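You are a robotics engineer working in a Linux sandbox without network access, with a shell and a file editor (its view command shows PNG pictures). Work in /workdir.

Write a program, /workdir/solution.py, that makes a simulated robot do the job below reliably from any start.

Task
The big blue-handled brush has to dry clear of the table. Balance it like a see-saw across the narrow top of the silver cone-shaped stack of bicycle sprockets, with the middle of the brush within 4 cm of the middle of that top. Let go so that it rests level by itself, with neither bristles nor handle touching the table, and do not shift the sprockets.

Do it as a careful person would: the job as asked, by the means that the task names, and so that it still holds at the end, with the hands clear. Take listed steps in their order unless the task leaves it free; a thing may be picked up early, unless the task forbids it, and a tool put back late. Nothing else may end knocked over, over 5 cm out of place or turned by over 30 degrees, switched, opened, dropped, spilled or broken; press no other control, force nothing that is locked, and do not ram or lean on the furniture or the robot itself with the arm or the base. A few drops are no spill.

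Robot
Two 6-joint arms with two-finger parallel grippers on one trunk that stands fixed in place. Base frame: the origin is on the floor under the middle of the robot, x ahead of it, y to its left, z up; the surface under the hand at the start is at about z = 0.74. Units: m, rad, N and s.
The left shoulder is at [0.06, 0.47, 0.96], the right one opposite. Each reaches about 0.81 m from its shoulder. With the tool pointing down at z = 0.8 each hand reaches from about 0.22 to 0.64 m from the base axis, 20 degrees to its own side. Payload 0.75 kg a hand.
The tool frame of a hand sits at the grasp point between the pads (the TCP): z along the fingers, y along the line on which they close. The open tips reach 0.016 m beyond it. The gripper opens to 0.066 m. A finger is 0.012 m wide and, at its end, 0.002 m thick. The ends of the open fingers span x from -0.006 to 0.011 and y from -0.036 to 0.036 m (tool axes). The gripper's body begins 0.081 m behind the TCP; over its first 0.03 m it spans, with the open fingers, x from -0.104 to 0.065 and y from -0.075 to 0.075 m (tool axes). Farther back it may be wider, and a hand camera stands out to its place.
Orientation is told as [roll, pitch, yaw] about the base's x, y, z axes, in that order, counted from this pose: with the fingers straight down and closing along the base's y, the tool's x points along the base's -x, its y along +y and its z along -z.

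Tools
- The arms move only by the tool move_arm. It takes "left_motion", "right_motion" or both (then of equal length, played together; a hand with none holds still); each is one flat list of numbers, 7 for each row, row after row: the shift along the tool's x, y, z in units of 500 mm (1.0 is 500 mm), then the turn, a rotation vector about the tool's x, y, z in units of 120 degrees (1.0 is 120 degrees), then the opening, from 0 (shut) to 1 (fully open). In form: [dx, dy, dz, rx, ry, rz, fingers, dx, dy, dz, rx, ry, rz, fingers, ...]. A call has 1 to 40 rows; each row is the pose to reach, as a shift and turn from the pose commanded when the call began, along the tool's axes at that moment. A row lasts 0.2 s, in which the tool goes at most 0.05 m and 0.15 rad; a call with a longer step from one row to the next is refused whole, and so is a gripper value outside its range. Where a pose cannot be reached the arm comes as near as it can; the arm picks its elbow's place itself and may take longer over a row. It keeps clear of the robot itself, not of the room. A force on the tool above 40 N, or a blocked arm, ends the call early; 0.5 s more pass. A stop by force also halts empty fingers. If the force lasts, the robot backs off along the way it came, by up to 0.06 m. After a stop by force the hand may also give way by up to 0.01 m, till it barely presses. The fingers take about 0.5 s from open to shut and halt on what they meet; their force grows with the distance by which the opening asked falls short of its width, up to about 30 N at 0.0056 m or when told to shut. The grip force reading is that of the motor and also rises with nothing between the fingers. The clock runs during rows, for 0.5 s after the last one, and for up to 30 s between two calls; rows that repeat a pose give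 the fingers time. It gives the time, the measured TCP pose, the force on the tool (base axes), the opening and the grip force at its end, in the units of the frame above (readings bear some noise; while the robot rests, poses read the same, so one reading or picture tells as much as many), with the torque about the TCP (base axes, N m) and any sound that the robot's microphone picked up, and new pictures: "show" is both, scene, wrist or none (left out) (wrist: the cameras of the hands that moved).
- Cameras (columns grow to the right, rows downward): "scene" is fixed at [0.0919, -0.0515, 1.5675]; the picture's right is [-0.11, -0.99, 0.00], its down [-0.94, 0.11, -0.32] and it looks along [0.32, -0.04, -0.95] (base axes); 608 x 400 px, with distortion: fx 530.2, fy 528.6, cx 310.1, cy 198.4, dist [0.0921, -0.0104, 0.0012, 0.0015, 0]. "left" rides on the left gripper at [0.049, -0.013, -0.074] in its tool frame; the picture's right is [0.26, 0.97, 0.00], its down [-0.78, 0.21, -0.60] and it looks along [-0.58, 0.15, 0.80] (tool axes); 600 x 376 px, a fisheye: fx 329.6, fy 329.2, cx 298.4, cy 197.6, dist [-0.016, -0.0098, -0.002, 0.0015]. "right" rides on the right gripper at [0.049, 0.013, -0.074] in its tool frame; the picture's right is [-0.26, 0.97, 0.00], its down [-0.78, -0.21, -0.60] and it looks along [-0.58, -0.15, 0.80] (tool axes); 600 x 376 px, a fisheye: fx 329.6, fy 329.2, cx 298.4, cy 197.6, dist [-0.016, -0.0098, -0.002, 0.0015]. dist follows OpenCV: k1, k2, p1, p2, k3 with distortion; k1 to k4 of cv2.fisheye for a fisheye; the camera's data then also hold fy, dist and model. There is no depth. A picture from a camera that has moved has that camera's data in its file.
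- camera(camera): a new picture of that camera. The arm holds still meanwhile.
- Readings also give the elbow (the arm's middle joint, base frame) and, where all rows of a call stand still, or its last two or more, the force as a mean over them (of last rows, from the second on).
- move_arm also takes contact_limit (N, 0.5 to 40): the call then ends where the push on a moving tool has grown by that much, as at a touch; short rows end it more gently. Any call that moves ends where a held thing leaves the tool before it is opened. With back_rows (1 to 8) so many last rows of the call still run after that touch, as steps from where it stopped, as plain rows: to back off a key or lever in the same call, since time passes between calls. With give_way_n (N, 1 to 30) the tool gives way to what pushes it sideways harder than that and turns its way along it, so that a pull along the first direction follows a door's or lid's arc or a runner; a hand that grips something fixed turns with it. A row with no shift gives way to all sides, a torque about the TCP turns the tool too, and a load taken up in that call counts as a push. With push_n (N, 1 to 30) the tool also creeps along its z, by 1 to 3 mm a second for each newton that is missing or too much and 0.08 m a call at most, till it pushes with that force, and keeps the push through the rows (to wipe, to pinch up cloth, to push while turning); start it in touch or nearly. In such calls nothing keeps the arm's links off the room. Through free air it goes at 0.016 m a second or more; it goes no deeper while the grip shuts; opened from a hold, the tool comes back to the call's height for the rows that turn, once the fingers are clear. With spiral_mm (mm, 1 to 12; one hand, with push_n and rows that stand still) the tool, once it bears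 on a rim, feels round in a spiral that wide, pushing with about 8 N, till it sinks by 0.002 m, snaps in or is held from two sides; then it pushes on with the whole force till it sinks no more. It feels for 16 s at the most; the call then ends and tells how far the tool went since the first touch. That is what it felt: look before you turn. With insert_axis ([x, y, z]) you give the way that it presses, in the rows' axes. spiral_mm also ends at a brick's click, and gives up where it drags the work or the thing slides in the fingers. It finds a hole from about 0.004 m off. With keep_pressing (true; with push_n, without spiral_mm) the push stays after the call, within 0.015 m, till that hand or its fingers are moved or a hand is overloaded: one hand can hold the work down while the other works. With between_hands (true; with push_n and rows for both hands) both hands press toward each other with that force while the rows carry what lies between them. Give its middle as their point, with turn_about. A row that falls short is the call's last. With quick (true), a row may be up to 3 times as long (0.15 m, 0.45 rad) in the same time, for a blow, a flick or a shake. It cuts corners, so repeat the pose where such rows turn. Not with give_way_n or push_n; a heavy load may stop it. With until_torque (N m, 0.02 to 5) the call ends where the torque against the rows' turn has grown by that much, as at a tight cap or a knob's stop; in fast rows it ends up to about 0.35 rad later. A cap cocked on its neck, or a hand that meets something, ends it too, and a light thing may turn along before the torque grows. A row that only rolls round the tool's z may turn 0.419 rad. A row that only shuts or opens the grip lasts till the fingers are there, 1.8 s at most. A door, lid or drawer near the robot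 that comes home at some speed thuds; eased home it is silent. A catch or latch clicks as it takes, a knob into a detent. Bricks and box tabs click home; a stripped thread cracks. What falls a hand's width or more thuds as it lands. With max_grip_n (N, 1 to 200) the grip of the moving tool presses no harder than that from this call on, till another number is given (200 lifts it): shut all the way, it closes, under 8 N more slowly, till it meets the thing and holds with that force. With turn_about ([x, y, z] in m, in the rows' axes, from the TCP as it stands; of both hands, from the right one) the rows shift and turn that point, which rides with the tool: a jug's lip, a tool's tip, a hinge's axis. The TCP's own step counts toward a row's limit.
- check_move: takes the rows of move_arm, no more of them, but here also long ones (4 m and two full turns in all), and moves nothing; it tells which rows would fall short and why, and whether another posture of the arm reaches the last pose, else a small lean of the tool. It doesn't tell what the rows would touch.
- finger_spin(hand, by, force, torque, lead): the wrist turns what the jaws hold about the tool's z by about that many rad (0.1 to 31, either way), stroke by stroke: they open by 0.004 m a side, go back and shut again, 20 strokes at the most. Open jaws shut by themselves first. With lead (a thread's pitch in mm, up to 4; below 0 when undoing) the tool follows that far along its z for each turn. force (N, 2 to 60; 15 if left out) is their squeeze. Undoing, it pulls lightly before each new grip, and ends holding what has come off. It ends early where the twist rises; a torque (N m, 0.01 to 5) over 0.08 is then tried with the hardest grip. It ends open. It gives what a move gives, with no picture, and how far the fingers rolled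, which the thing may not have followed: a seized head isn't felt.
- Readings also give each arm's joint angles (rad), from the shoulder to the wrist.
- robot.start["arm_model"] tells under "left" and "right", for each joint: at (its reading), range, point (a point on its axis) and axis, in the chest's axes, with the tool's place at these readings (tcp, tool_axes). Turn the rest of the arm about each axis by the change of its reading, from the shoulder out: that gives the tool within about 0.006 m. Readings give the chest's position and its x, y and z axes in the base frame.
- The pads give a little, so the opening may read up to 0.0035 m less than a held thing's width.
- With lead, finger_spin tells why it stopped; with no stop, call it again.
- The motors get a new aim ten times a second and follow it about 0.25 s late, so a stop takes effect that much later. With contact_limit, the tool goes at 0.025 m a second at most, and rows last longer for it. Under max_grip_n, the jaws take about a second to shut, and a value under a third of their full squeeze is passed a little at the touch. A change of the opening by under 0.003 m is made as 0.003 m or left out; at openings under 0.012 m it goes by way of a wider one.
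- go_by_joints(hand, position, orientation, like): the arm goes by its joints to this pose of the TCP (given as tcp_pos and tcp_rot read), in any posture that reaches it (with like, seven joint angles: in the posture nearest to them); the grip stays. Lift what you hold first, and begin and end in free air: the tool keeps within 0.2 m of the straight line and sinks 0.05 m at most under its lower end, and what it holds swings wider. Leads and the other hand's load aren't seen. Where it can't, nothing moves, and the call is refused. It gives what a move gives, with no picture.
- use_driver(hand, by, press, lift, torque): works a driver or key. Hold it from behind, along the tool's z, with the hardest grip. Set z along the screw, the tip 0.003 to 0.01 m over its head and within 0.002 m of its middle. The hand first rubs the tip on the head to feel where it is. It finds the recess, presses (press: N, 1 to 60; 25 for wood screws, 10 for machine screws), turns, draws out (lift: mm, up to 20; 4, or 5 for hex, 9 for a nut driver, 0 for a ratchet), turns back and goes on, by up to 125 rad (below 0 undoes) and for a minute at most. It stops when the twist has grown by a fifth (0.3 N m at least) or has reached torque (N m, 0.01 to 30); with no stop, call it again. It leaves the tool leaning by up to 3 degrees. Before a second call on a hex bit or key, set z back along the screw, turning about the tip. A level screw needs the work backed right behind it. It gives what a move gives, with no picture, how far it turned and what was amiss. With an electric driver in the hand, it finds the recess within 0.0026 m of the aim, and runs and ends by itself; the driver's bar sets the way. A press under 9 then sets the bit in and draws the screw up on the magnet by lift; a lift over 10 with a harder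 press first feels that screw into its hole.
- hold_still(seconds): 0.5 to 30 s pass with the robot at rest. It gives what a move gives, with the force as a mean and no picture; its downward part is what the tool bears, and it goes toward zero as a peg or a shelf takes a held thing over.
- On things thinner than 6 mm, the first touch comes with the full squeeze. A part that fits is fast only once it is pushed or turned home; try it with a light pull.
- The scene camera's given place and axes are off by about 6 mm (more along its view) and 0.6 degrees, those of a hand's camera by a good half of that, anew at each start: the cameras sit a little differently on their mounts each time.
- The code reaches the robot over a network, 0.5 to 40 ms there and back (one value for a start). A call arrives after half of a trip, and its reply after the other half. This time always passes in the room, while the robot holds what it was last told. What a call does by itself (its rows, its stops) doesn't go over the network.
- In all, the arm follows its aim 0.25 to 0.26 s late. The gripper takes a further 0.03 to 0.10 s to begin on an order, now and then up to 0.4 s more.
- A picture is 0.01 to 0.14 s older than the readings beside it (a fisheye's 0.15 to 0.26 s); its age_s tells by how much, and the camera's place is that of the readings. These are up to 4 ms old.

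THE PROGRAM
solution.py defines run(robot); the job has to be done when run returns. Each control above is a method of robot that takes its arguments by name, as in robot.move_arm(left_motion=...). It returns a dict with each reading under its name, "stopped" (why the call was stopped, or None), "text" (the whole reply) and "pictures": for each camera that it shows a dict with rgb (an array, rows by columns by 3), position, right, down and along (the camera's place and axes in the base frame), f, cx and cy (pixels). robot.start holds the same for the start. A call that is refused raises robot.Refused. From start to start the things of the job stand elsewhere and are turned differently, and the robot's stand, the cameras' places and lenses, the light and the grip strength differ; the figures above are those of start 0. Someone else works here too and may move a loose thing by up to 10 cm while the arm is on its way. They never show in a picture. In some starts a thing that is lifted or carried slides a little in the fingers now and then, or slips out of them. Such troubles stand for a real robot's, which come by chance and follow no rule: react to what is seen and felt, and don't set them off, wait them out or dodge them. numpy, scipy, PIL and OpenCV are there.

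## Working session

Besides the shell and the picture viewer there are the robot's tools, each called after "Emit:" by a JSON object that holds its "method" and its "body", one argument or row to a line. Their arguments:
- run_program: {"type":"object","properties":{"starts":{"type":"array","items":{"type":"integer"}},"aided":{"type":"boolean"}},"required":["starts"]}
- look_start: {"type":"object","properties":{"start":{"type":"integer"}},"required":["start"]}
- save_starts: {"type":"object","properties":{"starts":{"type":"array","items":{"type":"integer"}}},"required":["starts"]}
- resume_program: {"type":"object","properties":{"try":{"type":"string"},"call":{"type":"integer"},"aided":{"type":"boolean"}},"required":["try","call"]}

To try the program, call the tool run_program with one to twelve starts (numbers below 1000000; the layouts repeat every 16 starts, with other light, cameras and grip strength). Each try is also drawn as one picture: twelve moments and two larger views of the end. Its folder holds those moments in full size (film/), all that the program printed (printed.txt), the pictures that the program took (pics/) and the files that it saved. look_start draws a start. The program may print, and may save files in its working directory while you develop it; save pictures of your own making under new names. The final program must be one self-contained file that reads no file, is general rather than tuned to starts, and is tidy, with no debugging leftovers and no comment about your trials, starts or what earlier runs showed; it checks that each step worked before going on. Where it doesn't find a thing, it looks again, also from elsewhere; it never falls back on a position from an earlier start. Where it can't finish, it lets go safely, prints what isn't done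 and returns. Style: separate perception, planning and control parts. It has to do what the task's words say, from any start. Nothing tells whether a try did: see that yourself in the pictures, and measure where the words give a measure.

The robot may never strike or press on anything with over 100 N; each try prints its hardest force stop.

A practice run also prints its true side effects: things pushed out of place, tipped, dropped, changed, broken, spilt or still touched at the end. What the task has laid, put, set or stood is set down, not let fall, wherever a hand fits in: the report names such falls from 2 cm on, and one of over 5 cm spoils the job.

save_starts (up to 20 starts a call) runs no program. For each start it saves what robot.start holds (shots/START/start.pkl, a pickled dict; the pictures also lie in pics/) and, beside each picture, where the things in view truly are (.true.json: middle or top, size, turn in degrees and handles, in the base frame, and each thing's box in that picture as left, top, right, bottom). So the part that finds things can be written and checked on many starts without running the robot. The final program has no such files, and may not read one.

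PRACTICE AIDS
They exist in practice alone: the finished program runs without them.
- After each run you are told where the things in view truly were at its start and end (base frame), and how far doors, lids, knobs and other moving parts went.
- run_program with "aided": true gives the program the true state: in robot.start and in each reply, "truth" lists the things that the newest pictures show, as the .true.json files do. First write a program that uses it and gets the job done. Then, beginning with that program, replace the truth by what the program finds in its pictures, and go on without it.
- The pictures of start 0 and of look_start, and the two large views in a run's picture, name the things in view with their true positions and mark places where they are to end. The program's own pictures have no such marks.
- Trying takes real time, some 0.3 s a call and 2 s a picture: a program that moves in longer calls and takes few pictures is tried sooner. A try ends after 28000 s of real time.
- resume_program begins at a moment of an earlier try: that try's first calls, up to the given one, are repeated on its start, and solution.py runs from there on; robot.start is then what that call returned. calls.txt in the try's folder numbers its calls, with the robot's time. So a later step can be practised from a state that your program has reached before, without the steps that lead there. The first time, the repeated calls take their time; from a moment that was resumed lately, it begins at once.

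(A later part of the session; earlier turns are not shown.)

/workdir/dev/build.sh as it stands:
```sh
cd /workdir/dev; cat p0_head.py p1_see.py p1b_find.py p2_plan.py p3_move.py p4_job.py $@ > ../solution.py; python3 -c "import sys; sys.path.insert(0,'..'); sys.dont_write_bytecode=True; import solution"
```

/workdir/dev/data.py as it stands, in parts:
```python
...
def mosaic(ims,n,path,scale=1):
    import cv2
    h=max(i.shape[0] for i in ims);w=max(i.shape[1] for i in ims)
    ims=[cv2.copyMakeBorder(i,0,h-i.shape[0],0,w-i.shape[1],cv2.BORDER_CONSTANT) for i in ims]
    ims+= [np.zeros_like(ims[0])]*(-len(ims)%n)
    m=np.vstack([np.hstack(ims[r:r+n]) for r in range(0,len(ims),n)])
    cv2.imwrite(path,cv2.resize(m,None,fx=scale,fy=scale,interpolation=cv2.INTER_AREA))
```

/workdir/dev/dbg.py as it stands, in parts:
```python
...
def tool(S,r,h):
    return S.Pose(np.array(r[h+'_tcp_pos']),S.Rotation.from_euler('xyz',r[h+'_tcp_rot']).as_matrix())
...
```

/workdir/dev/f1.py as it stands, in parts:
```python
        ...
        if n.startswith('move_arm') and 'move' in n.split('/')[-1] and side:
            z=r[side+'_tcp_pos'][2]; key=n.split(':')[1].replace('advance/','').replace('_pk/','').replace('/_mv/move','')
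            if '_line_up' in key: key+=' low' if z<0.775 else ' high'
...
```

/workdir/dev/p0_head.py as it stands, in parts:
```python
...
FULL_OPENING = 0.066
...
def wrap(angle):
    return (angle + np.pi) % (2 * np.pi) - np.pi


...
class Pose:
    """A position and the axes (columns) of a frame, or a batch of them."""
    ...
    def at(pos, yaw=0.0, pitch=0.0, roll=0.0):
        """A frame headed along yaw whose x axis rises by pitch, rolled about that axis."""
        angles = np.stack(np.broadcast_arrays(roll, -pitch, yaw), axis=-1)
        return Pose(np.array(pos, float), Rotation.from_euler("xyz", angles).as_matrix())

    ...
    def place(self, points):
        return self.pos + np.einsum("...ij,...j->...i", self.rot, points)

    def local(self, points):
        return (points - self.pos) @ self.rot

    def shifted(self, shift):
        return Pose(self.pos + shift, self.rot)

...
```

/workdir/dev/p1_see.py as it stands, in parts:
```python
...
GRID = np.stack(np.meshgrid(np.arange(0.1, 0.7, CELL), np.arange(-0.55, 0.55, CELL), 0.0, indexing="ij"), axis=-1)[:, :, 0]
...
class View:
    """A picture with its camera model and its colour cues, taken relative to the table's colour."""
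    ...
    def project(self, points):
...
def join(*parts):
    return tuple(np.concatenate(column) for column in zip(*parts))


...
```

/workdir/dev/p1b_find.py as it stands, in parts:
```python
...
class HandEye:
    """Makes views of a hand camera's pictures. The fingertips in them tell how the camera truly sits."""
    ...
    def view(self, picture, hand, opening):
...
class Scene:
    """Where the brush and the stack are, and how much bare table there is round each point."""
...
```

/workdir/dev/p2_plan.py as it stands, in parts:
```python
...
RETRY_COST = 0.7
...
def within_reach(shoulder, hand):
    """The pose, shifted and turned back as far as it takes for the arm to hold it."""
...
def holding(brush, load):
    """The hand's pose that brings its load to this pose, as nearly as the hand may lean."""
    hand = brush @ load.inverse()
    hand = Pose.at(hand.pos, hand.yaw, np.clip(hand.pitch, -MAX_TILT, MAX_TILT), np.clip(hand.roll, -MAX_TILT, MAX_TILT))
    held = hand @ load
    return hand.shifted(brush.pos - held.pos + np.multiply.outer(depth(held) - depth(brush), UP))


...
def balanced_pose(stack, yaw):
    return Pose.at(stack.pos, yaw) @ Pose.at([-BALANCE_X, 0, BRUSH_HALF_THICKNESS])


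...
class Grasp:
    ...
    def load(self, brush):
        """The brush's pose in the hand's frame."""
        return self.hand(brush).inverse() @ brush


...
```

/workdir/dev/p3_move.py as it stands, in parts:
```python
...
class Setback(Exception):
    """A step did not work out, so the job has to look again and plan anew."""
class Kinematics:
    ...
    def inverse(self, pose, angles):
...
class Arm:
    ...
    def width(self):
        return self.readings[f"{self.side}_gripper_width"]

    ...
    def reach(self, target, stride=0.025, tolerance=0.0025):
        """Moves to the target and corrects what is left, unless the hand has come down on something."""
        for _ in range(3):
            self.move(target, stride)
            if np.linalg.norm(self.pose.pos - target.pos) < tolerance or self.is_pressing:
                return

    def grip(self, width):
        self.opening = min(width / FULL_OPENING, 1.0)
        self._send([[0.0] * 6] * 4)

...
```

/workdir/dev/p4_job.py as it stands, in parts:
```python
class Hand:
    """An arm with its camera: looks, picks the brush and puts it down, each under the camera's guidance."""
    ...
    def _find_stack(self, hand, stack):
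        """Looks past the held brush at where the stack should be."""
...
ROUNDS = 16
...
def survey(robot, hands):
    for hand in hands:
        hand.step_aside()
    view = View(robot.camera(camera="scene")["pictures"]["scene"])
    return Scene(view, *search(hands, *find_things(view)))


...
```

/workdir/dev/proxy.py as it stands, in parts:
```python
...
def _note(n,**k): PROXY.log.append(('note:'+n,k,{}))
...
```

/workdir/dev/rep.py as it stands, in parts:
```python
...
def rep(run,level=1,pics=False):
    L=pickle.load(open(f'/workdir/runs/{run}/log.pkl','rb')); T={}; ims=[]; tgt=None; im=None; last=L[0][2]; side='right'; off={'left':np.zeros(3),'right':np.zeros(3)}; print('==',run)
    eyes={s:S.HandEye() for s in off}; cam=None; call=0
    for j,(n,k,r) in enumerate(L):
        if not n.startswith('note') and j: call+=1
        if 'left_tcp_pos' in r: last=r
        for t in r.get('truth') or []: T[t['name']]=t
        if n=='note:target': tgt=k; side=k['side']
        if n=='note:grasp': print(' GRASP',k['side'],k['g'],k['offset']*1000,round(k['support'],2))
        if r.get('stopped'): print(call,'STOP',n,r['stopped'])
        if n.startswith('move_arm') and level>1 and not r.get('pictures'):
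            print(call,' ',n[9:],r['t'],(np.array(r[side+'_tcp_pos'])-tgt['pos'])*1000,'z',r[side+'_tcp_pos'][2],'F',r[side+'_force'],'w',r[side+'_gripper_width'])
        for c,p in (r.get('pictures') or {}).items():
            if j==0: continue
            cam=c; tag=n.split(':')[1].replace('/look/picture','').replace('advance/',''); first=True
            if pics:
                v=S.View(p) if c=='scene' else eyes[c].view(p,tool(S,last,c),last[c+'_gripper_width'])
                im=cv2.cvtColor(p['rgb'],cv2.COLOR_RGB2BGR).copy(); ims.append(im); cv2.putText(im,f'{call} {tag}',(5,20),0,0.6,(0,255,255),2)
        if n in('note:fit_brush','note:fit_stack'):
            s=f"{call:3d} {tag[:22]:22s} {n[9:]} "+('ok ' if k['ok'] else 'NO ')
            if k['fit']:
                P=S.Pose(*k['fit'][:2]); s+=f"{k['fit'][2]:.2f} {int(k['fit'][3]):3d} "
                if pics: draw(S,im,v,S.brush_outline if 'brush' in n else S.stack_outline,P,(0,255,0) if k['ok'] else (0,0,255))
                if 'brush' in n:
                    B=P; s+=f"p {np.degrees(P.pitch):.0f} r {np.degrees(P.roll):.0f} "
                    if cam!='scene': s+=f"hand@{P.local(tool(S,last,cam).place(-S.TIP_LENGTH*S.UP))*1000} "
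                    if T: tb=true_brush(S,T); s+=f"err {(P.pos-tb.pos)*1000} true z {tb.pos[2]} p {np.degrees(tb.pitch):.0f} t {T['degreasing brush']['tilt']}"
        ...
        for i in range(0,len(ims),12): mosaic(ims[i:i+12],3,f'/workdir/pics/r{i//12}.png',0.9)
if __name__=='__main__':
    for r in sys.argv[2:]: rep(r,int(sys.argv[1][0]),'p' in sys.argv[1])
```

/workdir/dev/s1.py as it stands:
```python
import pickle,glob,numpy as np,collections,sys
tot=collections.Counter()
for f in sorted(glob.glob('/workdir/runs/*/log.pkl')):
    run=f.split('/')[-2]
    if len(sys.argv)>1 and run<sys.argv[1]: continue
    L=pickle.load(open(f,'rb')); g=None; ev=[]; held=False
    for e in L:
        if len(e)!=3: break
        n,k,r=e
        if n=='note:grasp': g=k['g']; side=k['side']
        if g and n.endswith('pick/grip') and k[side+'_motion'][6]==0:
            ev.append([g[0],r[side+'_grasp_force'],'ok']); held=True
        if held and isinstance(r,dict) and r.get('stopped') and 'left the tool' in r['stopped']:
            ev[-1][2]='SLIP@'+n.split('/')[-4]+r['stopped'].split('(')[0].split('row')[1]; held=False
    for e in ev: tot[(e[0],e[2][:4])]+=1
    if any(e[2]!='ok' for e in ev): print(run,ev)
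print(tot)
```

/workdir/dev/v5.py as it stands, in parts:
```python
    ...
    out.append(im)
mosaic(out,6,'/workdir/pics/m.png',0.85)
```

View /workdir/runs/018_start109/film.png

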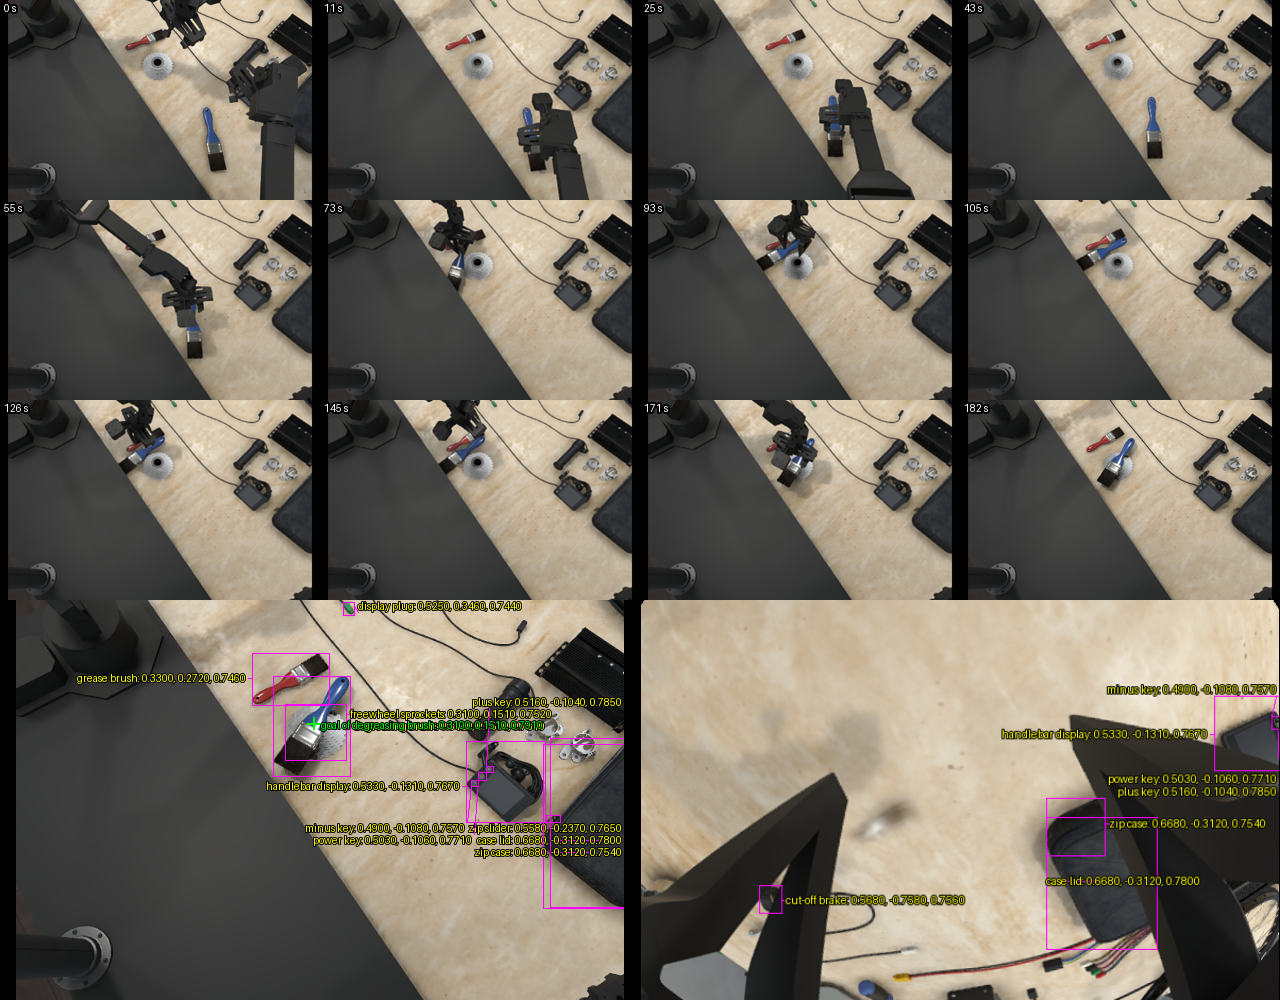

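```bash
cd /workdir/dev; python3 rep.py 2 018_start109 | grep -v "survey  " | cut -c1-150 | sed 's#advance/##; s#/_mv/move##; s#_pk/##' | awk 'NR>12' | head -150; python3 s1.py 018
```

```text
12   inspect/travel 22.9 [ 2.4 -1.6 -0.2] z 0.8889 F [-8.6, -13.5, -0.2] w 0.066
 13 inspect                brush ok 0.98 161 p 4 r -0 hand@[ 50.7 -19.5 117.4] 
 13 inspect                stack ok 0.95  42 rel [-215.8 -125.3   33.5] z 0.771 
 GRASP right (0.03, -1, -0.26, 0.0) [-2.7 -1.5  5.1] 63
14   pick/travel 24.9 [ 0.1 -0.1  0.2] z 0.8402 F [-9.3, -12.8, 2.7] w 0.066
15   pick/_line_up/reach 26.5 [1.8 2.3 0.2] z 0.7919 F [3.7, 3.0, 6.3] w 0.066
16   pick/_line_up/reach 27.2 [-1.2  0.9 -1.4] z 0.7903 F [9.1, 12.6, -6.8] w 0.066
 17 pick/_line_up      brush ok 0.98 122 p 5 r -0 hand@[37.5  4.3 19.7] 
18   pick/_line_up/reach 28.8 [-1.9 -1.7  1.1] z 0.7931 F [-8.8, -14.9, 3.4] w 0.066
19   pick/_line_up/reach 29.6 [ 0.2 -0.2 -0.4] z 0.7916 F [-9.8, -14.9, 3.1] w 0.066
 20 pick/_line_up      brush ok 0.99 126 p 4 r -0 hand@[32.  -0.3 20.8] 
21   pick/_line_up/reach 31.5 [0.  0.1 0.6] z 0.7652 F [-2.6, -3.4, 5.9] w 0.066
 22 pick/_line_up      brush ok 0.94  90 p 5 r -1 hand@[31.   1.5 -5.9] 
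23   pick/grip 33.8 [0.3 0.1 0.1] z 0.7647 F [-1.1, -0.8, 7.7] w 0.0499
 24 pick/_check_load   brush ok 0.91  95 p 6 r -1 hand@[31.2 -0.  -6.4] 
25 STOP move_arm:pick/travel stopped in row 6 (right hand): the held thing left the tool; the commanded pose is now the measured 
25   pick/travel 37.0 [ 0.2  0.3 -3.9] z 0.8283 F [-3.5, -5.7, -0.6] w 0.0
26   survey/step_aside/grip 38.3 [ 0.2  0.4 -3.9] z 0.8283 F [-3.4, -4.7, -0.9] w 0.0
27   survey/step_aside/travel 39.1 [-1.6 -2.1 -5.1] z 0.8349 F [-1.4, -2.3, -9.6] w 0.0
28   survey/step_aside/travel/grip 40.8 [-1.1 -1.5 -3.3] z 0.8367 F [2.0, 2.7, -7.7] w 0.066
29   survey/step_aside/travel 43.4 [0.7 2.  0.2] z 0.9302 F [0.6, 0.6, -8.9] w 0.066
31   inspect/travel 49.3 [ 6.8 69.4  1.3] z 0.8896 F [-8.6, 17.4, -1.5] w 0.066
32   inspect/travel 50.2 [-0.1  3.4 -5. ] z 0.8833 F [-8.9, 23.4, -2.6] w 0.066
 33 inspect                brush ok 0.98 166 p 2 r -2 hand@[-104.5  -64.7  114.9] 
 33 inspect                stack NO 0.58  37 rel [-113.   229.9   31.3] z 0.773 
 GRASP left (-0.033, 1, 0.26, 0.24) [ 2.   2.3 -0.3] 62
34   pick/travel 53.1 [-0.2 -0.9  2.4] z 0.8424 F [2.0, -6.2, 5.1] w 0.066
35   pick/grip 54.7 [-0.1 -1.   1.8] z 0.8418 F [0.7, -3.5, 5.4] w 0.036
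36   pick/_line_up/reach 56.2 [-1.   0.6 -1.3] z 0.7886 F [0.1, -2.1, 5.4] w 0.036
 37 pick/_line_up      brush ok 0.99  97 p 3 r -2 hand@[-25.4  -8.8  20.7] 
38   pick/_line_up/reach 57.8 [ 0.7 -0.2 -0.5] z 0.7882 F [0.7, -2.8, 4.7] w 0.036
 39 pick/_line_up      brush ok 1.00  88 p 3 r -1 hand@[-32.8  -0.7  21.1] 
40   pick/_line_up/reach 59.7 [1.1 0.7 2. ] z 0.7629 F [-9.6, 18.9, 6.0] w 0.036
 41 pick/_line_up      brush ok 0.76  83 p 3 r -1 hand@[-33.9  -1.   -2.7] 
42   pick/_line_up/reach 61.3 [ 0.3 -0.8  3.7] z 0.7633 F [-10.5, 23.1, 12.5] w 0.0362
43   pick/_line_up/reach 62.0 [ 1.3 -1.9  3.4] z 0.763 F [-12.8, 27.2, 13.6] w 0.0365
44   pick/_line_up/reach 63.0 [ 1.5 -1.9  3.4] z 0.763 F [-0.7, 5.0, 18.1] w 0.0365
 45 pick/_line_up      brush ok 0.77  79 p 3 r -2 hand@[-31.8   2.3  -3.2] 
46   pick/grip 65.3 [ 0.4 -2.7  1.5] z 0.7611 F [2.4, -3.5, 13.6] w 0.0228
 47 pick/_check_load   brush ok 0.71  51 p 2 r -1 hand@[-29.    1.5  -6.2] 
48   pick/travel 67.7 [ -2.    3.5 -13.9] z 0.8067 F [-0.3, 0.5, -9.0] w 0.0228
49   pick/travel 68.5 [-0.9  0.2  0.1] z 0.8207 F [-2.2, 3.1, -9.0] w 0.0228
 50 pick/_check_load   brush ok 0.92  65 p 3 r 0 hand@[-30.7   1.5  -5.8] 
51   balance/_find_stack/travel 73.0 [ 1.9 -3.3 -0.2] z 0.8174 F [9.4, -9.8, -8.8] w 0.0221
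 52 balance/_find_stack/_c brush ok 0.90  44 p -13 r 3 hand@[-20.3  -0.9  -2.9] 
 52 balance/_find_stack/_c stack ok 1.00  38 rel [-17.1  62.6 -30.3] z 0.778 
53   balance/reach 76.0 [-2.6  3.8 -1.6] z 0.8224 F [-13.8, 7.0, 1.9] w 0.0221
54   balance/reach 76.7 [ 1.9 -0.3 -0.2] z 0.8238 F [-13.3, 8.5, 1.6] w 0.0221
 55 balance/_check_load    brush NO 0.50  32 p -9 r 1 hand@[-19.4  -0.7   0.4] 
56   survey/step_aside/grip 78.9 [ 2.3 -0.8 -0.1] z 0.8239 F [-11.1, 7.2, 2.0] w 0.0221
57   survey/step_aside/travel 81.7 [ 1.1 -0.5  0.2] z 0.8358 F [14.2, -1.4, -8.1] w 0.0221
59   survey/search/step_aside/grip 83.4 [0.9 0.2 0.4] z 0.836 F [12.3, -2.5, -7.2] w 0.0221
60   balance/_find_stack/travel 86.6 [21.1  8.9  4. ] z 0.8295 F [12.1, 13.4, 6.8] w 0.0209
 61 balance/_find_stack/_c brush ok 0.62  41 p -10 r 1 hand@[-23.1  -2.5   2.2] 
 61 balance/_find_stack/_c stack ok 0.91  31 rel [ 15.4  73.2 -31.4] z 0.777 
62 STOP move_arm:balance/reach stopped in row 5 (left hand): the held thing left the tool; the commanded pose is now the measured one
62   balance/reach 89.6 [-34.6  13.7  -8.6] z 0.8297 F [-1.9, 0.8, -1.1] w 0.0
63   survey/step_aside/grip 91.0 [-34.5  13.7  -8.5] z 0.8298 F [-1.5, 0.8, 0.2] w 0.0
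64   survey/step_aside/travel 91.7 [-1.4  1.1 -4.1] z 0.8359 F [-3.6, 1.1, -9.0] w 0.0
65   survey/step_aside/travel/grip 93.4 [-0.3  0.9 -2.1] z 0.8379 F [-0.6, 0.2, -7.4] w 0.066
66   survey/step_aside/travel 98.0 [ -4.1 -39.9 -13.2] z 0.9168 F [-12.4, 1.9, -4.9] w 0.066
67   survey/step_aside/travel 99.2 [-1.1 -1.4 -0.5] z 0.9295 F [-13.4, -0.3, -5.1] w 0.066
69   inspect/travel 104.8 [-10.7 135.   32.8] z 0.9038 F [-11.8, 6.3, -0.3] w 0.066
70   inspect/travel 107.9 [1.7 0.5 1.2] z 0.8722 F [-5.3, 5.6, 2.4] w 0.066
 71 inspect                brush ok 0.99 164 p 2 r -0 hand@[-63.1  -3.4 103.9] 
 71 inspect                stack ok 0.97  68 rel [-20.3  75.8  26.4] z 0.781 
 GRASP left (0.03, 1, 0.26, 0.0) [ 2.   2.3 -0.3] 62
72   pick/travel 111.0 [ 0.4  0.5 -0.4] z 0.8396 F [-11.5, 7.2, 0.4] w 0.066
73   pick/_line_up/reach 112.3 [ 0.7 -0.5  0.8] z 0.7948 F [3.0, -3.8, 5.9] w 0.066
 74 pick/_line_up      brush ok 0.94  75 p 2 r 0 hand@[34.6  3.1 23.8] 
75   pick/_line_up/reach 113.8 [ 0.4 -0.6 -1. ] z 0.7916 F [10.0, -9.5, -4.1] w 0.066
 76 pick/_line_up      brush ok 0.96  76 p 2 r 0 hand@[30.4  0.5 20.8] 
77   pick/_line_up/reach 115.8 [0.6 1.2 0.9] z 0.7657 F [-0.6, 0.0, 6.5] w 0.066
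 78 pick/_line_up      brush ok 0.87  66 p 5 r -1 hand@[30.8  0.1 -6.9] 
79   pick/grip 118.5 [0.6 1.1 0.4] z 0.7652 F [-0.2, -0.3, 6.3] w 0.0499
 80 pick/_check_load   brush ok 0.93  70 p 5 r -3 hand@[31.3 -0.1 -7.1] 
81   pick/travel 121.1 [-1.7  2.7 -3. ] z 0.8268 F [-3.3, 1.5, -10.7] w 0.0499
82   pick/travel 121.9 [-0.5 -0.2  0.3] z 0.8301 F [-0.9, 2.0, -9.1] w 0.0499
 83 pick/_check_load   brush ok 0.98  51 p 12 r -3 hand@[ 30.3   1.  -10.5] 
84 STOP move_arm:balance/_find_stack/travel stopped in row 2 (left hand): the held thing left the tool; the commanded pose is now the
84   balance/_find_stack/travel 124.4 [ 1.4 -0.1  1.1] z 0.845 F [1.2, 0.2, 0.0] w 0.0
85   survey/step_aside/grip 125.8 [ 1.3 -0.1  1.1] z 0.845 F [0.9, -0.7, 0.4] w 0.0
86   survey/step_aside/travel/grip 127.5 [ 1.2 -0.2  1.1] z 0.845 F [1.2, -0.8, 0.7] w 0.066
87   survey/step_aside/travel 132.1 [-23.2 -92.9 -32.5] z 0.8975 F [11.3, -5.2, -3.6] w 0.066
88   survey/step_aside/travel 136.0 [-1.4  0.3 -2.6] z 0.9274 F [-12.3, -1.7, -5.3] w 0.066
90   inspect/travel 141.6 [ -7.3 128.2  33.2] z 0.9041 F [-8.6, 4.7, 2.1] w 0.066
91   inspect/travel 144.6 [1.8 0.6 2. ] z 0.8729 F [-8.4, 10.3, 1.9] w 0.066
 92 inspect                brush ok 0.99 163 p 3 r -1 hand@[-63.9  -2.8 105.7] 
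 92 inspect                stack ok 0.99  69 rel [-13.   73.9  26.4] z 0.780 
 GRASP left (0.03, 1, 0.0, 0.0) [ 2.   2.3 -0.3] 62
93   pick/travel 147.2 [ 2.2 -1.6  1. ] z 0.841 F [2.3, -2.4, 4.3] w 0.066
94   pick/_line_up/reach 148.6 [-1.1 -0.   0.2] z 0.7948 F [2.8, -3.4, 5.8] w 0.066
 95 pick/_line_up      brush ok 0.99  82 p 2 r -1 hand@[35.3  5.8 24.3] 
96   pick/_line_up/reach 150.1 [-0.2 -0.1 -1.4] z 0.7905 F [8.3, -11.5, -5.8] w 0.066
 97 pick/_line_up      brush ok 0.98  85 p 2 r -1 hand@[31.7 -0.2 20. ] 
98   pick/_line_up/reach 152.0 [-0.4  0.  -0.1] z 0.7643 F [1.5, -2.8, 5.5] w 0.066
 99 pick/_line_up      brush ok 1.00  80 p 2 r -1 hand@[32.1  0.7 -6.7] 
100   pick/grip 154.4 [-0.4  0.2 -0.7] z 0.7637 F [-0.3, 2.6, 7.1] w 0.0499
101 pick/_check_load   brush ok 1.00  81 p 3 r -0 hand@[31.8 -0.1 -6.2] 
102   pick/travel 157.0 [-2.3  3.7 -2.5] z 0.8234 F [-1.9, 2.5, -10.8] w 0.0499
103   pick/travel 157.7 [0.3 0.8 1.2] z 0.8271 F [-2.0, 4.4, -10.7] w 0.0499
104 pick/_check_load   brush ok 1.00  62 p -11 r 0 hand@[33.6 -0.3 -5.3] 
105   balance/_find_stack/travel 160.3 [ 0.4 -1.5  2.2] z 0.821 F [-11.0, 9.2, 0.6] w 0.0499
106 balance/_find_stack/_c brush ok 0.98  60 p 3 r 0 hand@[32.5 -0.5 -4.5] 
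106 balance/_find_stack/_c stack ok 0.96  43 rel [ 22.6  57.3 -31.8] z 0.777 
107   balance/reach 163.0 [ 1.6 -0.3  0.1] z 0.8173 F [-9.6, 12.6, 1.1] w 0.0499
108 balance/_check_load    brush ok 0.97  69 p 2 r 0 hand@[32.3  0.  -4.3] 
108 balance/_check_load    stack ok 0.93  14 rel [  8.6  -4.7 -26.6] z 0.779 
109   balance/reach 164.9 [ 1.5 -2.7  1.2] z 0.8059 F [3.5, -3.8, 4.2] w 0.0499
110   balance/reach 165.6 [-0.8 -0.1 -1.3] z 0.8034 F [7.9, -8.7, -3.5] w 0.0499
111 balance/_check_load    brush ok 0.97  73 p -2 r -0 hand@[33.2  0.2 -5. ] 
111 balance/_check_load    stack ok 0.78  18 rel [  6.7   0.5 -14.3] z 0.779 
112   balance/_let_go 167.5 [-0.6 -0.3  4. ] z 0.7995 F [-2.7, 4.1, 11.5] w 0.0499
113   balance/_let_go/_open/grip 169.1 [-0.9  0.2 -0.1] z 0.7954 F [0.6, -2.8, 5.2] w 0.066
114   balance/_let_go/_open 170.6 [-2.3  0.4 -5.9] z 0.824 F [-3.8, 1.6, -9.1] w 0.066
115   inspect/travel 171.6 [ 0.3  1.  -0.4] z 0.8396 F [-2.9, 2.2, -9.8] w 0.066
116   inspect/travel 173.3 [ 0.4  1.3 -0.2] z 0.9105 F [-0.2, 2.6, -9.9] w 0.066
117 inspect                brush ok 0.99 159 p 5 r -1 hand@[-55.6  -6.6 112.7] 
117 inspect                stack ok 0.95  57 rel [ 4.4 -0.3 -8.1] z 0.781 
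118   survey/step_aside/travel 179.0 [  9.2 -81.6  -2. ] z 0.928 F [13.2, -4.8, 0.1] w 0.066
119   survey/step_aside/travel 181.5 [2.6 0.4 2.6] z 0.9326 F [14.6, -1.0, 2.5] w 0.066
018_start109 [[0.03, 32.9, 'SLIP@pick 6 '], [-0.033, 33.3, 'SLIP@balance 5 '], [0.03, 33.3, 'SLIP@_find_stack 2 '], [0.03, 33.0, 'ok']]
018_start114 [[0.03, 33.4, 'SLIP@_find_stack 10 '], [0.03, 33.1, 'SLIP@pick 6 '], [0.03, 33.4, 'SLIP@_find_stack 11 '], [-0.033, 32.9, 'ok']]
018_start116 [[0.03, 22.5, 'SLIP@lay 10 '], [0.03, 22.0, 'ok'], [0.03, 22.3, 'ok']]
018_start119 [[0.03, 32.6, 'ok'], [0.03, 33.4, 'SLIP@_find_stack 11 '], [0.03, 33.1, 'ok']]
Counter({(0.03, 'ok'): 17, (0.03, 'SLIP'): 7, (-0.033, 'SLIP'): 1, (-0.033, 'ok'): 1})
```

```bash
cd /workdir; grep -l "wash brush" -r shots start0 runs --include=*.json --include=*.txt | head -20; python3 - <<'E'
import json,glob,collections
d=collections.defaultdict(list)
for f in glob.glob('/workdir/shots/*/pics/*.true.json'):
    j=json.load(open(f)); j=j if isinstance(j,list) else j.get('things',j)
    for t in j: d[t['name']].append((f.split('/')[3],t.get('centre'),t.get('size')))
for k,v in d.items(): print(k,len(v),v[0])
E
ls runs/018_start109 runs/018_start109/film
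```

```text
degreasing brush 48 ('3', [0.359, -0.263, 0.748], [0.22, 0.051, 0.017])
freewheel 48 ('3', [0.345, 0.18, 0.757], [0.049, 0.049, 0.034])
freewheel sprockets 48 ('3', [0.345, 0.18, 0.752], None)
plus key 48 ('3', [0.566, -0.104, 0.785], None)
power key 48 ('3', [0.553, -0.106, 0.771], None)
grease brush 48 ('3', [0.38, 0.27, 0.746], [0.165, 0.038, 0.012])
minus key 48 ('3', [0.54, -0.108, 0.757], None)
handlebar display 48 ('3', [0.583, -0.131, 0.767], [0.138, 0.106, 0.055])
zip slider 48 ('3', [0.608, -0.237, 0.765], None)
display lead 48 ('3', [0.573, -0.011, 0.752], None)
throttle grip 42 ('3', [0.654, -0.019, 0.76], None)
display plug 33 ('3', [0.575, 0.346, 0.744], [0.012, 0.008, 0.027])
case lid 27 ('3', [0.718, -0.312, 0.78], None)
hose clamp 45 ('3', [0.719, -0.096, 0.75], [0.049, 0.026, 0.012])
throttle lead 24 ('8', [0.714, 0.152, 0.744], None)
zip case 18 ('5', [0.718, -0.262, 0.754], [0.179, 0.279, 0.028])
torque arm 12 ('5', [0.752, -0.1, 0.742], [0.025, 0.083, 0.004])
left clamp screw 6 ('9', [0.713, -0.115, 0.75], None)
right clamp screw 3 ('9', [0.742, -0.18, 0.75], None)
twist throttle 12 ('2', [0.73, -0.015, 0.761], [0.064, 0.023, 0.041])
axle plate 12 ('13', [0.701, -0.167, 0.742], [0.025, 0.053, 0.004])
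right clamp band 3 ('12', [0.769, -0.108, 0.75], None)
runs/018_start109:
calls.txt
film
film.png
log.pkl
pics
printed.txt
solution.py

runs/018_start109/film:
00_0s.png
01_11s.png
02_25s.png
03_43s.png
04_55s.png
05_73s.png
06_93s.png
07_105s.png
08_126s.png
09_145s.png
10_171s.png
11_182s.png
```

Emit:
{"method": "resume_program", "body": {
  "try": "018_start109",
  "call": 117,
  "aided": true
}}

```text
start 109: the program ran to its end; ended at 198 s after 9 calls; force stops 0; side effects: wash brush tipped; picture: runs/019_start109/film.png
truly, at the start (base frame, m): degreasing brush middle [0.31, -0.193, 0.748], turned -117.0 degrees; freewheel middle [0.31, 0.151, 0.757], turned 28.0 degrees; plus key middle [0.516, -0.104, 0.785], slid to -0.0 (shut 0.0, open 0.002); power key middle [0.503, -0.106, 0.771], slid to -0.0 (shut 0.0, open 0.002); minus key middle [0.49, -0.108, 0.757], slid to -0.0 (shut 0.0, open 0.002); freewheel sprockets middle [0.31, 0.151, 0.752], turned to 0.0 degrees (shut 0.0, open 360.0); handlebar display middle [0.533, -0.131, 0.767], turned -90.0 degrees; zip slider middle [0.558, -0.237, 0.765], slid to 0.0 (shut 0.0, open 0.197); display lead middle [0.523, -0.011, 0.752]; grease brush middle [0.33, 0.27, 0.746], turned -10.0 degrees; throttle grip middle [0.604, -0.019, 0.76], turned to -0.0 degrees (shut 0.0, open 65.0); hose clamp middle [0.669, -0.096, 0.75], turned -90.0 degrees; case lid middle [0.668, -0.312, 0.78], turned to -0.0 degrees (shut 0.0, open 170.0); torque arm middle [0.678, -0.085, 0.742], turned -90.0 degrees; axle plate middle [0.681, -0.106, 0.742], turned -90.0 degrees; left clamp band middle [0.689, -0.093, 0.75], turned to -0.0 degrees (shut 0.0, open 15.0)
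truly, at the end (base frame, m): degreasing brush middle [0.312, 0.15, 0.781], turned -154.0 degrees; freewheel middle [0.31, 0.151, 0.757], turned 28.0 degrees; grease brush middle [0.33, 0.272, 0.746], turned -1.0 degrees; display plug middle [0.525, 0.346, 0.744], turned 180.0 degrees; zip slider middle [0.558, -0.237, 0.765], slid to 0.0 (shut 0.0, open 0.197); freewheel sprockets middle [0.31, 0.151, 0.752], turned to 0.2 degrees (shut 0.0, open 360.0); case lid middle [0.668, -0.312, 0.78], turned to -0.0 degrees (shut 0.0, open 170.0); zip case middle [0.668, -0.312, 0.754], turned -78.0 degrees; handlebar display middle [0.533, -0.131, 0.767], turned -90.0 degrees; cut-off brake middle [0.568, -0.758, 0.756], turned -90.0 degrees; minus key middle [0.49, -0.108, 0.757], slid to -0.0 (shut 0.0, open 0.002); power key middle [0.503, -0.106, 0.771], slid to -0.0 (shut 0.0, open 0.002); plus key middle [0.516, -0.104, 0.785], slid to -0.0 (shut 0.0, open 0.002)
truly, parts that move: plus key slides from 0 (shut) to 2 (open) mm: -0 at the start, -0 to -0 on the way, -0 at the end; power key slides from 0 (shut) to 2 (open) mm: -0 at the start, -0 to -0 on the way, -0 at the end; minus key slides from 0 (shut) to 2 (open) mm: -0 at the start, -0 to -0 on the way, -0 at the end; freewheel sprockets turns from 0 (shut) to 360 (open) degrees: 0 at the start, -0.1 to 0.3 on the way, 0.2 at the end; zip slider slides from 0 (shut) to 197 (open) mm: 0 at the start, 0 to 0 on the way, 0 at the end; throttle grip turns from 0 (shut) to 65 (open) degrees: -0 at the start, -0 to -0 on the way, -0 at the end; case lid turns from 0 (shut) to 170 (open) degrees: -0 at the start, -0 to -0 on the way, -0 at the end; left clamp band turns from 0 (shut) to 15 (open) degrees: -0 at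 the start, -0 to -0 on the way, -0 at the end
Done: the brush rests level on the sprocket stack.
```

```bash
cd /workdir; python3 - <<'E'
import pickle,glob
L=pickle.load(open('runs/019_start109/log.pkl','rb'))
seen=set()
for n,k,r in L:
    for t in r.get('truth') or []:
        if 'brush' in t['name'] and t['name'] not in seen: seen.add(t['name']); print(t)
# any flipped ends in earlier aided runs?
for f in sorted(glob.glob('runs/0*/log.pkl')):
    L=pickle.load(open(f,'rb')); m=0; last=None
    for e in L:
        if len(e)!=3: break
        for t in (e[2].get('truth') or []) if isinstance(e[2],dict) else []:
            if t['name']=='degreasing brush': m=max(m,t.get('tilt',0)); last=t.get('tilt')
    if m>30: print(f,m,last)
E
```

```text
{'name': 'degreasing brush', 'centre': [0.312, 0.15, 0.781], 'size': [0.22, 0.051, 0.017], 'yaw': -154.0, 'tilt': 177, 'foot_top_z': [0.767, 0.795], 'handles': [[0.37, 0.178, 0.778]]}
{'name': 'grease brush', 'centre': [0.33, 0.272, 0.746], 'size': [0.165, 0.038, 0.012], 'yaw': -1.0, 'tilt': 0, 'foot_top_z': [0.74, 0.753], 'handles': [[0.281, 0.272, 0.746]]}
runs/012_start23/log.pkl 89 89
runs/014_start23/log.pkl 92 2
runs/019_start109/log.pkl 177 177
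```

```bash
cd /workdir/dev; cat > face.py <<'E'
import sys,pickle; from dbg import *; from data import *
S=load()
def patches(run,calls=None,tags=('inspect',)):
    L=pickle.load(open(f'/workdir/runs/{run}/log.pkl','rb')); eyes={s:S.HandEye() for s in('left','right')}; call=0; out=[]; v=None
    for j,(n,k,r) in enumerate(L):
        if not n.startswith('note') and j: call+=1
        if 'left_tcp_pos' in r: last=r
        for c,p in (r.get('pictures') or {}).items():
            if j==0: continue
            v=S.View(p) if c=='scene' else eyes[c].view(p,tool(S,last,c),last[c+'_gripper_width']); pic=p; tag=n
        if n=='note:fit_brush' and k['ok'] and ((calls and call in calls) or (not calls and any(t in tag for t in tags))):
            P=S.Pose(*k['fit'][:2]); g=np.stack(np.meshgrid(np.arange(-0.12,0.12,0.0004),np.arange(0.035,-0.035,-0.0004),[0.006]),-1)[:,:,0]
            px=v.project(P.place(g)).astype(np.float32)
            im=cv2.remap(cv2.cvtColor(pic['rgb'],cv2.COLOR_RGB2BGR),px,None,cv2.INTER_CUBIC)
            cv2.putText(im,f'{run} {call}',(5,15),0,0.5,(0,0,255),1); out.append(im)
    return out
if __name__=='__main__':
    out=[]
    for a in sys.argv[1:]:
        run,_,c=a.partition(':'); out+=patches(run,list(map(int,c.split(','))) if c else None)
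    mosaic(out,2,'/workdir/pics/m.png',1.0)
E
python3 face.py 018_start109:13,17,20,33,71,74,92,95,101,117
```

```text
(no output)
```

View /workdir/pics/m.png

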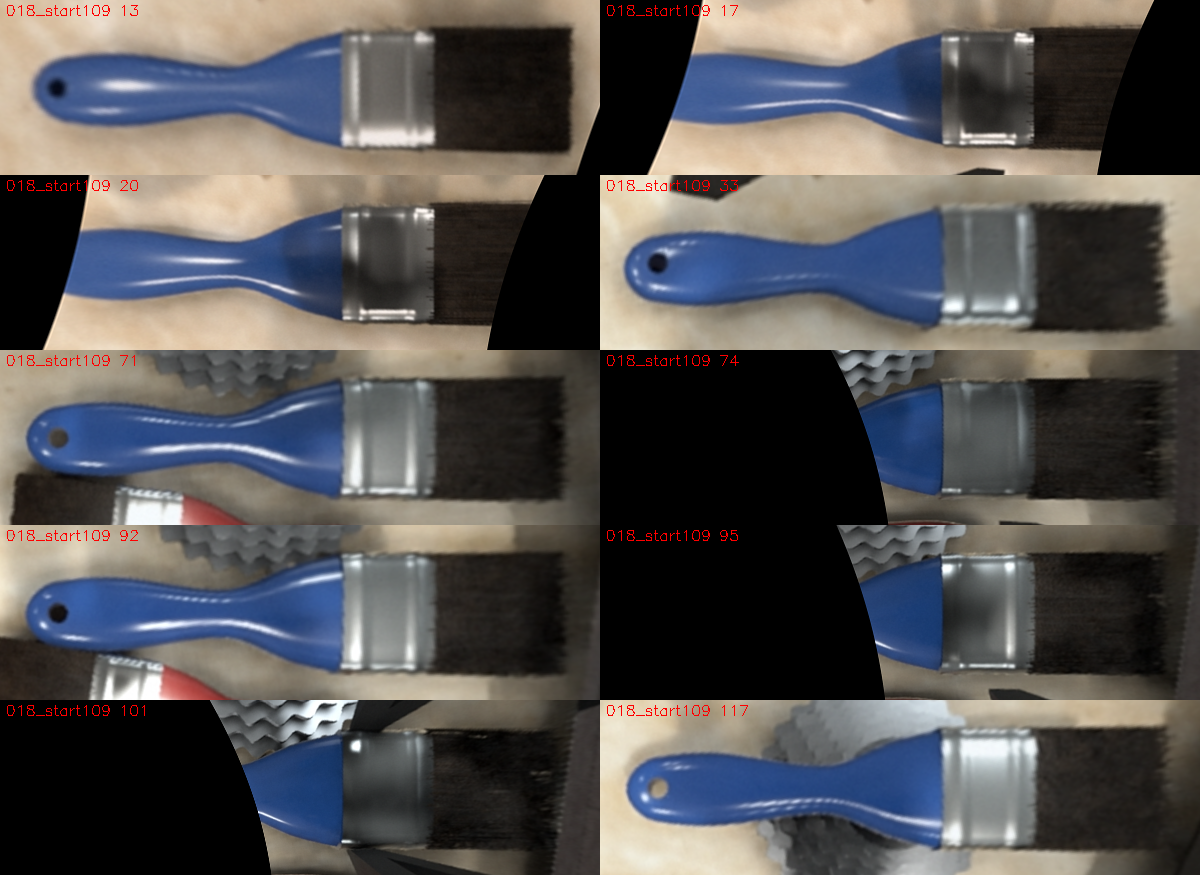

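```bash
cd /workdir/dev; cat > s2.py <<'E'
import sys,pickle,glob; from dbg import *; from data import *
S=load(); np.set_printoptions(precision=1,suppress=True,linewidth=220)
small=[]
for f in sorted(glob.glob('/workdir/runs/*/log.pkl')):
    run=f.split('/')[-2]
    if run<sys.argv[1]: continue
    L=pickle.load(open(f,'rb')); prev=None; call=0; slip=any('left the tool' in str(r.get('stopped')) for n,k,r in L)
    for j,(n,k,r) in enumerate(L):
        if not n.startswith('note') and j: call+=1
        if 'left_tcp_pos' in r: last=r; tag=n
        if n=='note:grasp': prev=None; g=k['g']; side=k['side']
        if n=='note:fit_brush' and '_check_load' in tag and k['ok']:
            load_=tool(S,last,side).inverse()@S.Pose(*k['fit'][:2]); tip=load_.local(-S.TIP_LENGTH*S.UP)
            cur=np.r_[tip*1000,np.degrees([load_.pitch,load_.roll,S.wrap(2*load_.yaw)/2]),last[side+'_gripper_width']*1000]
            if prev is not None:
                d=cur-prev
                if abs(d[0])>2.5 or abs(d[2])>2.5 or abs(d[3])>4: print(run,'S' if slip else '-',call,g[0],d,'%.2f'%k['fit'][2],int(k['fit'][3]))
                else: small.append(d)
            prev=cur
print(len(small),np.std(small,0),np.mean(small,0))
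E
python3 s2.py 012
```

```text
012_start14 S 56 0.03 [ 1.5 -0.8  1.7  4.2 -0.1 -0.5  0. ] 0.99 93
012_start5 - 20 0.03 [ 0.8  0.7  0.2  8.8 -0.5 -0.1  0. ] 0.98 95
013_start32 - 44 -0.033 [-2.8 -0.3  1.  -1.2  0.2  0.7  0. ] 0.96 67
013_start32 - 46 -0.033 [ 7.7  1.3  1.1 -6.  -0.1 -0.3 -1.6] 0.93 57
013_start32 - 52 -0.033 [ 4.8  0.2 -2.2  0.4  0.4  0.4  0. ] 0.98 51
013_start33 - 26 -0.033 [ 3.4  0.5  1.4 -5.1 -0.  -0.4 -0.4] 0.92 54
013_start33 - 47 -0.033 [ 2.6  0.4 -0.6 -0.1 -0.2 -0.6  0. ] 0.99 71
013_start41 - 32 0.03 [-2.8  0.6 -0.5  3.3 -0.  -0.3  0. ] 1.00 88
013_start43 - 51 -0.033 [ 7.   1.2 -4.9  1.9 -0.2 -0.7  0. ] 1.00 35
013_start43 - 53 -0.033 [-4.1 -2.   3.1 -1.4 -0.2  0.2  0. ] 1.00 75
013_start43 - 55 -0.033 [-3.1  0.2  2.3 -0.1  0.2  0.1  0. ] 1.00 73
014_start23 - 16 0.03 [   9.    23.7   -8.2   13.5 -160.4    1.4   -0.2] 0.96 39
014_start23 - 19 0.03 [-8.4 -6.7  0.1  9.9  3.8 -2.5  0. ] 0.95 46
017_start104 - 20 0.03 [ 3.  -0.   2.7 -0.7  0.4 -0.3  0. ] 0.94 123
017_start106 S 33 0.03 [-1.8 -1.1  0.5  5.1  0.3 -0.1 -0.3] 0.93 97
018_start109 S 52 -0.033 [ 10.4  -2.4   2.9 -15.7   4.7   9.5  -0.7] 0.90 44
018_start109 S 61 -0.033 [-2.8 -1.6  5.1 -4.2 -3.  -3.9 -1.2] 0.62 41
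018_start109 S 83 0.03 [-1.   1.2 -3.3  7.3 -0.6 -1.7  0. ] 0.98 51
018_start109 S 104 0.03 [  1.9  -0.2   0.9 -13.7   1.    0.8   0. ] 1.00 62
018_start113 - 18 0.03 [-1.2 -0.1  1.7  4.4  0.4 -0.  -0.3] 0.96 81
018_start114 S 96 -0.033 [-2.5  0.4  1.  -0.6 -0.1 -0.4  0. ] 0.93 81
018_start115 - 29 0.03 [ 0.2 -0.3  0.6  4.9 -0.2  0.5  0. ] 0.99 83
018_start118 - 23 0.03 [ 2.6  0.8 -0.  -1.   0.7 -0.5  0. ] 1.00 94
200 [0.7 0.5 0.6 1.  0.3 0.2 0. ] [ 0.  -0.   0.1  0.1  0.  -0.  -0. ]
```

```bash
cd /workdir/dev; cat > s3.py <<'E'
import sys,pickle,glob; from dbg import *; from data import *
S=load(); np.set_printoptions(precision=3,suppress=True,linewidth=220)
for f in sorted(glob.glob('/workdir/runs/*/log.pkl')):
    run=f.split('/')[-2]
    if run<sys.argv[1]: continue
    L=pickle.load(open(f,'rb')); prev=None; touched=False; first=False
    for j,(n,k,r) in enumerate(L):
        if n.startswith('camera'): first=True; pic=r['pictures']['scene']
        if n.endswith('pick/grip') and [v for kk,v in k.items() if 'motion' in kk][0][6]==0: touched=True
        if n=='note:fit_brush' and first:
            first=False
            if not k['ok']: continue
            P=S.Pose(*k['fit'][:2])
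            if prev is not None and not touched and np.linalg.norm(P.pos-prev.pos)>0.01:
                v=S.View(pic); sc=S.Scene(v,P,None); j0=np.argmin(abs(S.GRID[0,:,1]-P.pos[1])); edge=S.GRID[np.argmax(sc.bare_distance[:,j0]>0.01),0,0]-0.01
                print(run,prev.pos[:2],round(np.degrees(prev.yaw)),'->',P.pos[:2],'d',(P.pos-prev.pos)[:2],'%.3f'%np.linalg.norm(P.pos-prev.pos),'dyaw',round(np.degrees(S.wrap(P.yaw-prev.yaw))),'edge %.3f'%edge)
            prev=P; touched=False
E
python3 s3.py 008
```

```text
008_start20 [ 0.407 -0.227] -48 -> [ 0.419 -0.174] d [0.011 0.053] 0.054 dyaw 3 edge 0.244
009_start10 [ 0.282 -0.001] -90 -> [ 0.266 -0.071] d [-0.016 -0.069] 0.071 dyaw 1 edge 0.202
009_start13 [ 0.259 -0.018] -82 -> [ 0.208 -0.078] d [-0.052 -0.061] 0.080 dyaw -1 edge 0.208
009_start24 [ 0.278 -0.144] -43 -> [ 0.318 -0.206] d [ 0.041 -0.063] 0.075 dyaw 2 edge 0.198
009_start3 [ 0.379 -0.26 ] -28 -> [ 0.387 -0.163] d [0.009 0.097] 0.097 dyaw 4 edge 0.220
009_start9 [ 0.343 -0.129] 43 -> [ 0.295 -0.154] d [-0.048 -0.025] 0.055 dyaw 1 edge 0.198
012_start14 [ 0.335 -0.056] 95 -> [ 0.33  -0.144] d [-0.005 -0.088] 0.088 dyaw -3 edge 0.202
012_start23 [ 0.298 -0.097] -29 -> [ 0.332 -0.187] d [ 0.034 -0.089] 0.096 dyaw -3 edge 0.200
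012_start4 [ 0.408 -0.233] -47 -> [ 0.39  -0.163] d [-0.018  0.07 ] 0.072 dyaw 2 edge 0.246
013_start23 [ 0.298 -0.097] -29 -> [ 0.345 -0.013] d [0.048 0.084] 0.097 dyaw -4 edge 0.202
013_start33 [ 0.35  -0.151] -16 -> [ 0.351 -0.08 ] d [0.001 0.071] 0.071 dyaw -1 edge 0.206
013_start41 [ 0.347 -0.126] 43 -> [ 0.315 -0.194] d [-0.033 -0.069] 0.076 dyaw -3 edge 0.204
013_start43 [ 0.417 -0.236] 156 -> [ 0.382 -0.165] d [-0.035  0.071] 0.079 dyaw -2 edge 0.270
013_start8 [ 0.278 -0.134] -43 -> [ 0.284 -0.194] d [ 0.005 -0.06 ] 0.060 dyaw 3 edge 0.200
017_start100 [ 0.416 -0.225] -47 -> [ 0.37  -0.297] d [-0.047 -0.073] 0.086 dyaw 0 edge 0.254
017_start102 [ 0.335 -0.059] 163 -> [0.332 0.03 ] d [-0.003  0.089] 0.090 dyaw 0 edge 0.214
017_start105 [ 0.352 -0.132] 43 -> [ 0.3   -0.122] d [-0.051  0.009] 0.052 dyaw 6 edge 0.206
018_start109 [ 0.31 -0.19] -117 -> [ 0.285 -0.118] d [-0.025  0.071] 0.075 dyaw -7 edge 0.190
018_start109 [0.382 0.382] -117 -> [0.297 0.235] d [-0.085 -0.147] 0.171 dyaw -65 edge 0.212
018_start114 [ 0.325 -0.085] 163 -> [ 0.336 -0.145] d [ 0.011 -0.06 ] 0.061 dyaw 2 edge 0.192
018_start115 [ 0.355 -0.26 ] -28 -> [ 0.336 -0.165] d [-0.018  0.095] 0.097 dyaw 11 edge 0.196
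018_start119 [0.312 0.023] 57 -> [ 0.293 -0.036] d [-0.019 -0.059] 0.062 dyaw -3 edge 0.204
```

```bash
cd /workdir/dev; cat > drop2.py <<'E'

_balance=Hand.balance; DROPS=list(range(12)); ROUNDS=34; RETRY_COST=0.02
def _bal(s,yaw,stack):
    if not DROPS: return _balance(s,yaw,stack)
    i=DROPS.pop(); rng=np.random.default_rng(int(PROXY.start['pictures']['scene']['rgb'].sum())+i)
    stack=s._find_stack(holding(balanced_pose(stack,yaw),s.load),stack)
    hand=holding(balanced_pose(stack,yaw),s.load); L=Pose.at([0,0,0],hand.yaw)
    off=[-rng.uniform(0.02,0.14),rng.normal()*0.004,0.022] if i%2 else [rng.uniform(0,0.02),rng.choice([-1,1])*rng.uniform(0.015,0.065),0.022]
    s.arm.reach(within_reach(s.shoulder,hand.shifted(L.place(off))),stride=0.012)
    _note('drop',kind='axial' if i%2 else 'lateral',off=off,way=np.cos(s.load.yaw),x=s.load.inverse().pos[0])
    s.load=None; s.arm.grip(s.arm.width+0.005); s.arm.grip(FULL_OPENING); raise Setback('t')
Hand.balance=_bal
_print=print
def print(*a):
    if a[0]!='Looking again: t.': _print(a[0][:70])
E
bash build.sh proxy.py drop2.py
cat > s4.py <<'E'
import sys,pickle,glob; import numpy as np
np.set_printoptions(precision=0,suppress=True)
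for f in sorted(glob.glob(f'/workdir/runs/{sys.argv[1]}/log.pkl')):
    L=pickle.load(open(f,'rb')); tilt=0; d=None; out=[]
    for n,k,r in L:
        if n=='note:drop': d=k; before=tilt
        for t in r.get('truth') or []:
            if t['name']=='degreasing brush':
                tilt=t['tilt']
                if d and n.startswith('camera'):
                    out.append(f"{d['kind'][:3]}{'+' if d['way']>0 else '-'}{'f' if d['x']>0 else 'n'} {d['off'][0 if d['kind']=='axial' else 1]*1000:.0f}:{abs(tilt-180*(before>90)):.0f}"); d=None
    print(f.split('/')[-2],' | '.join(out))
E
```

```text
(no output)
```

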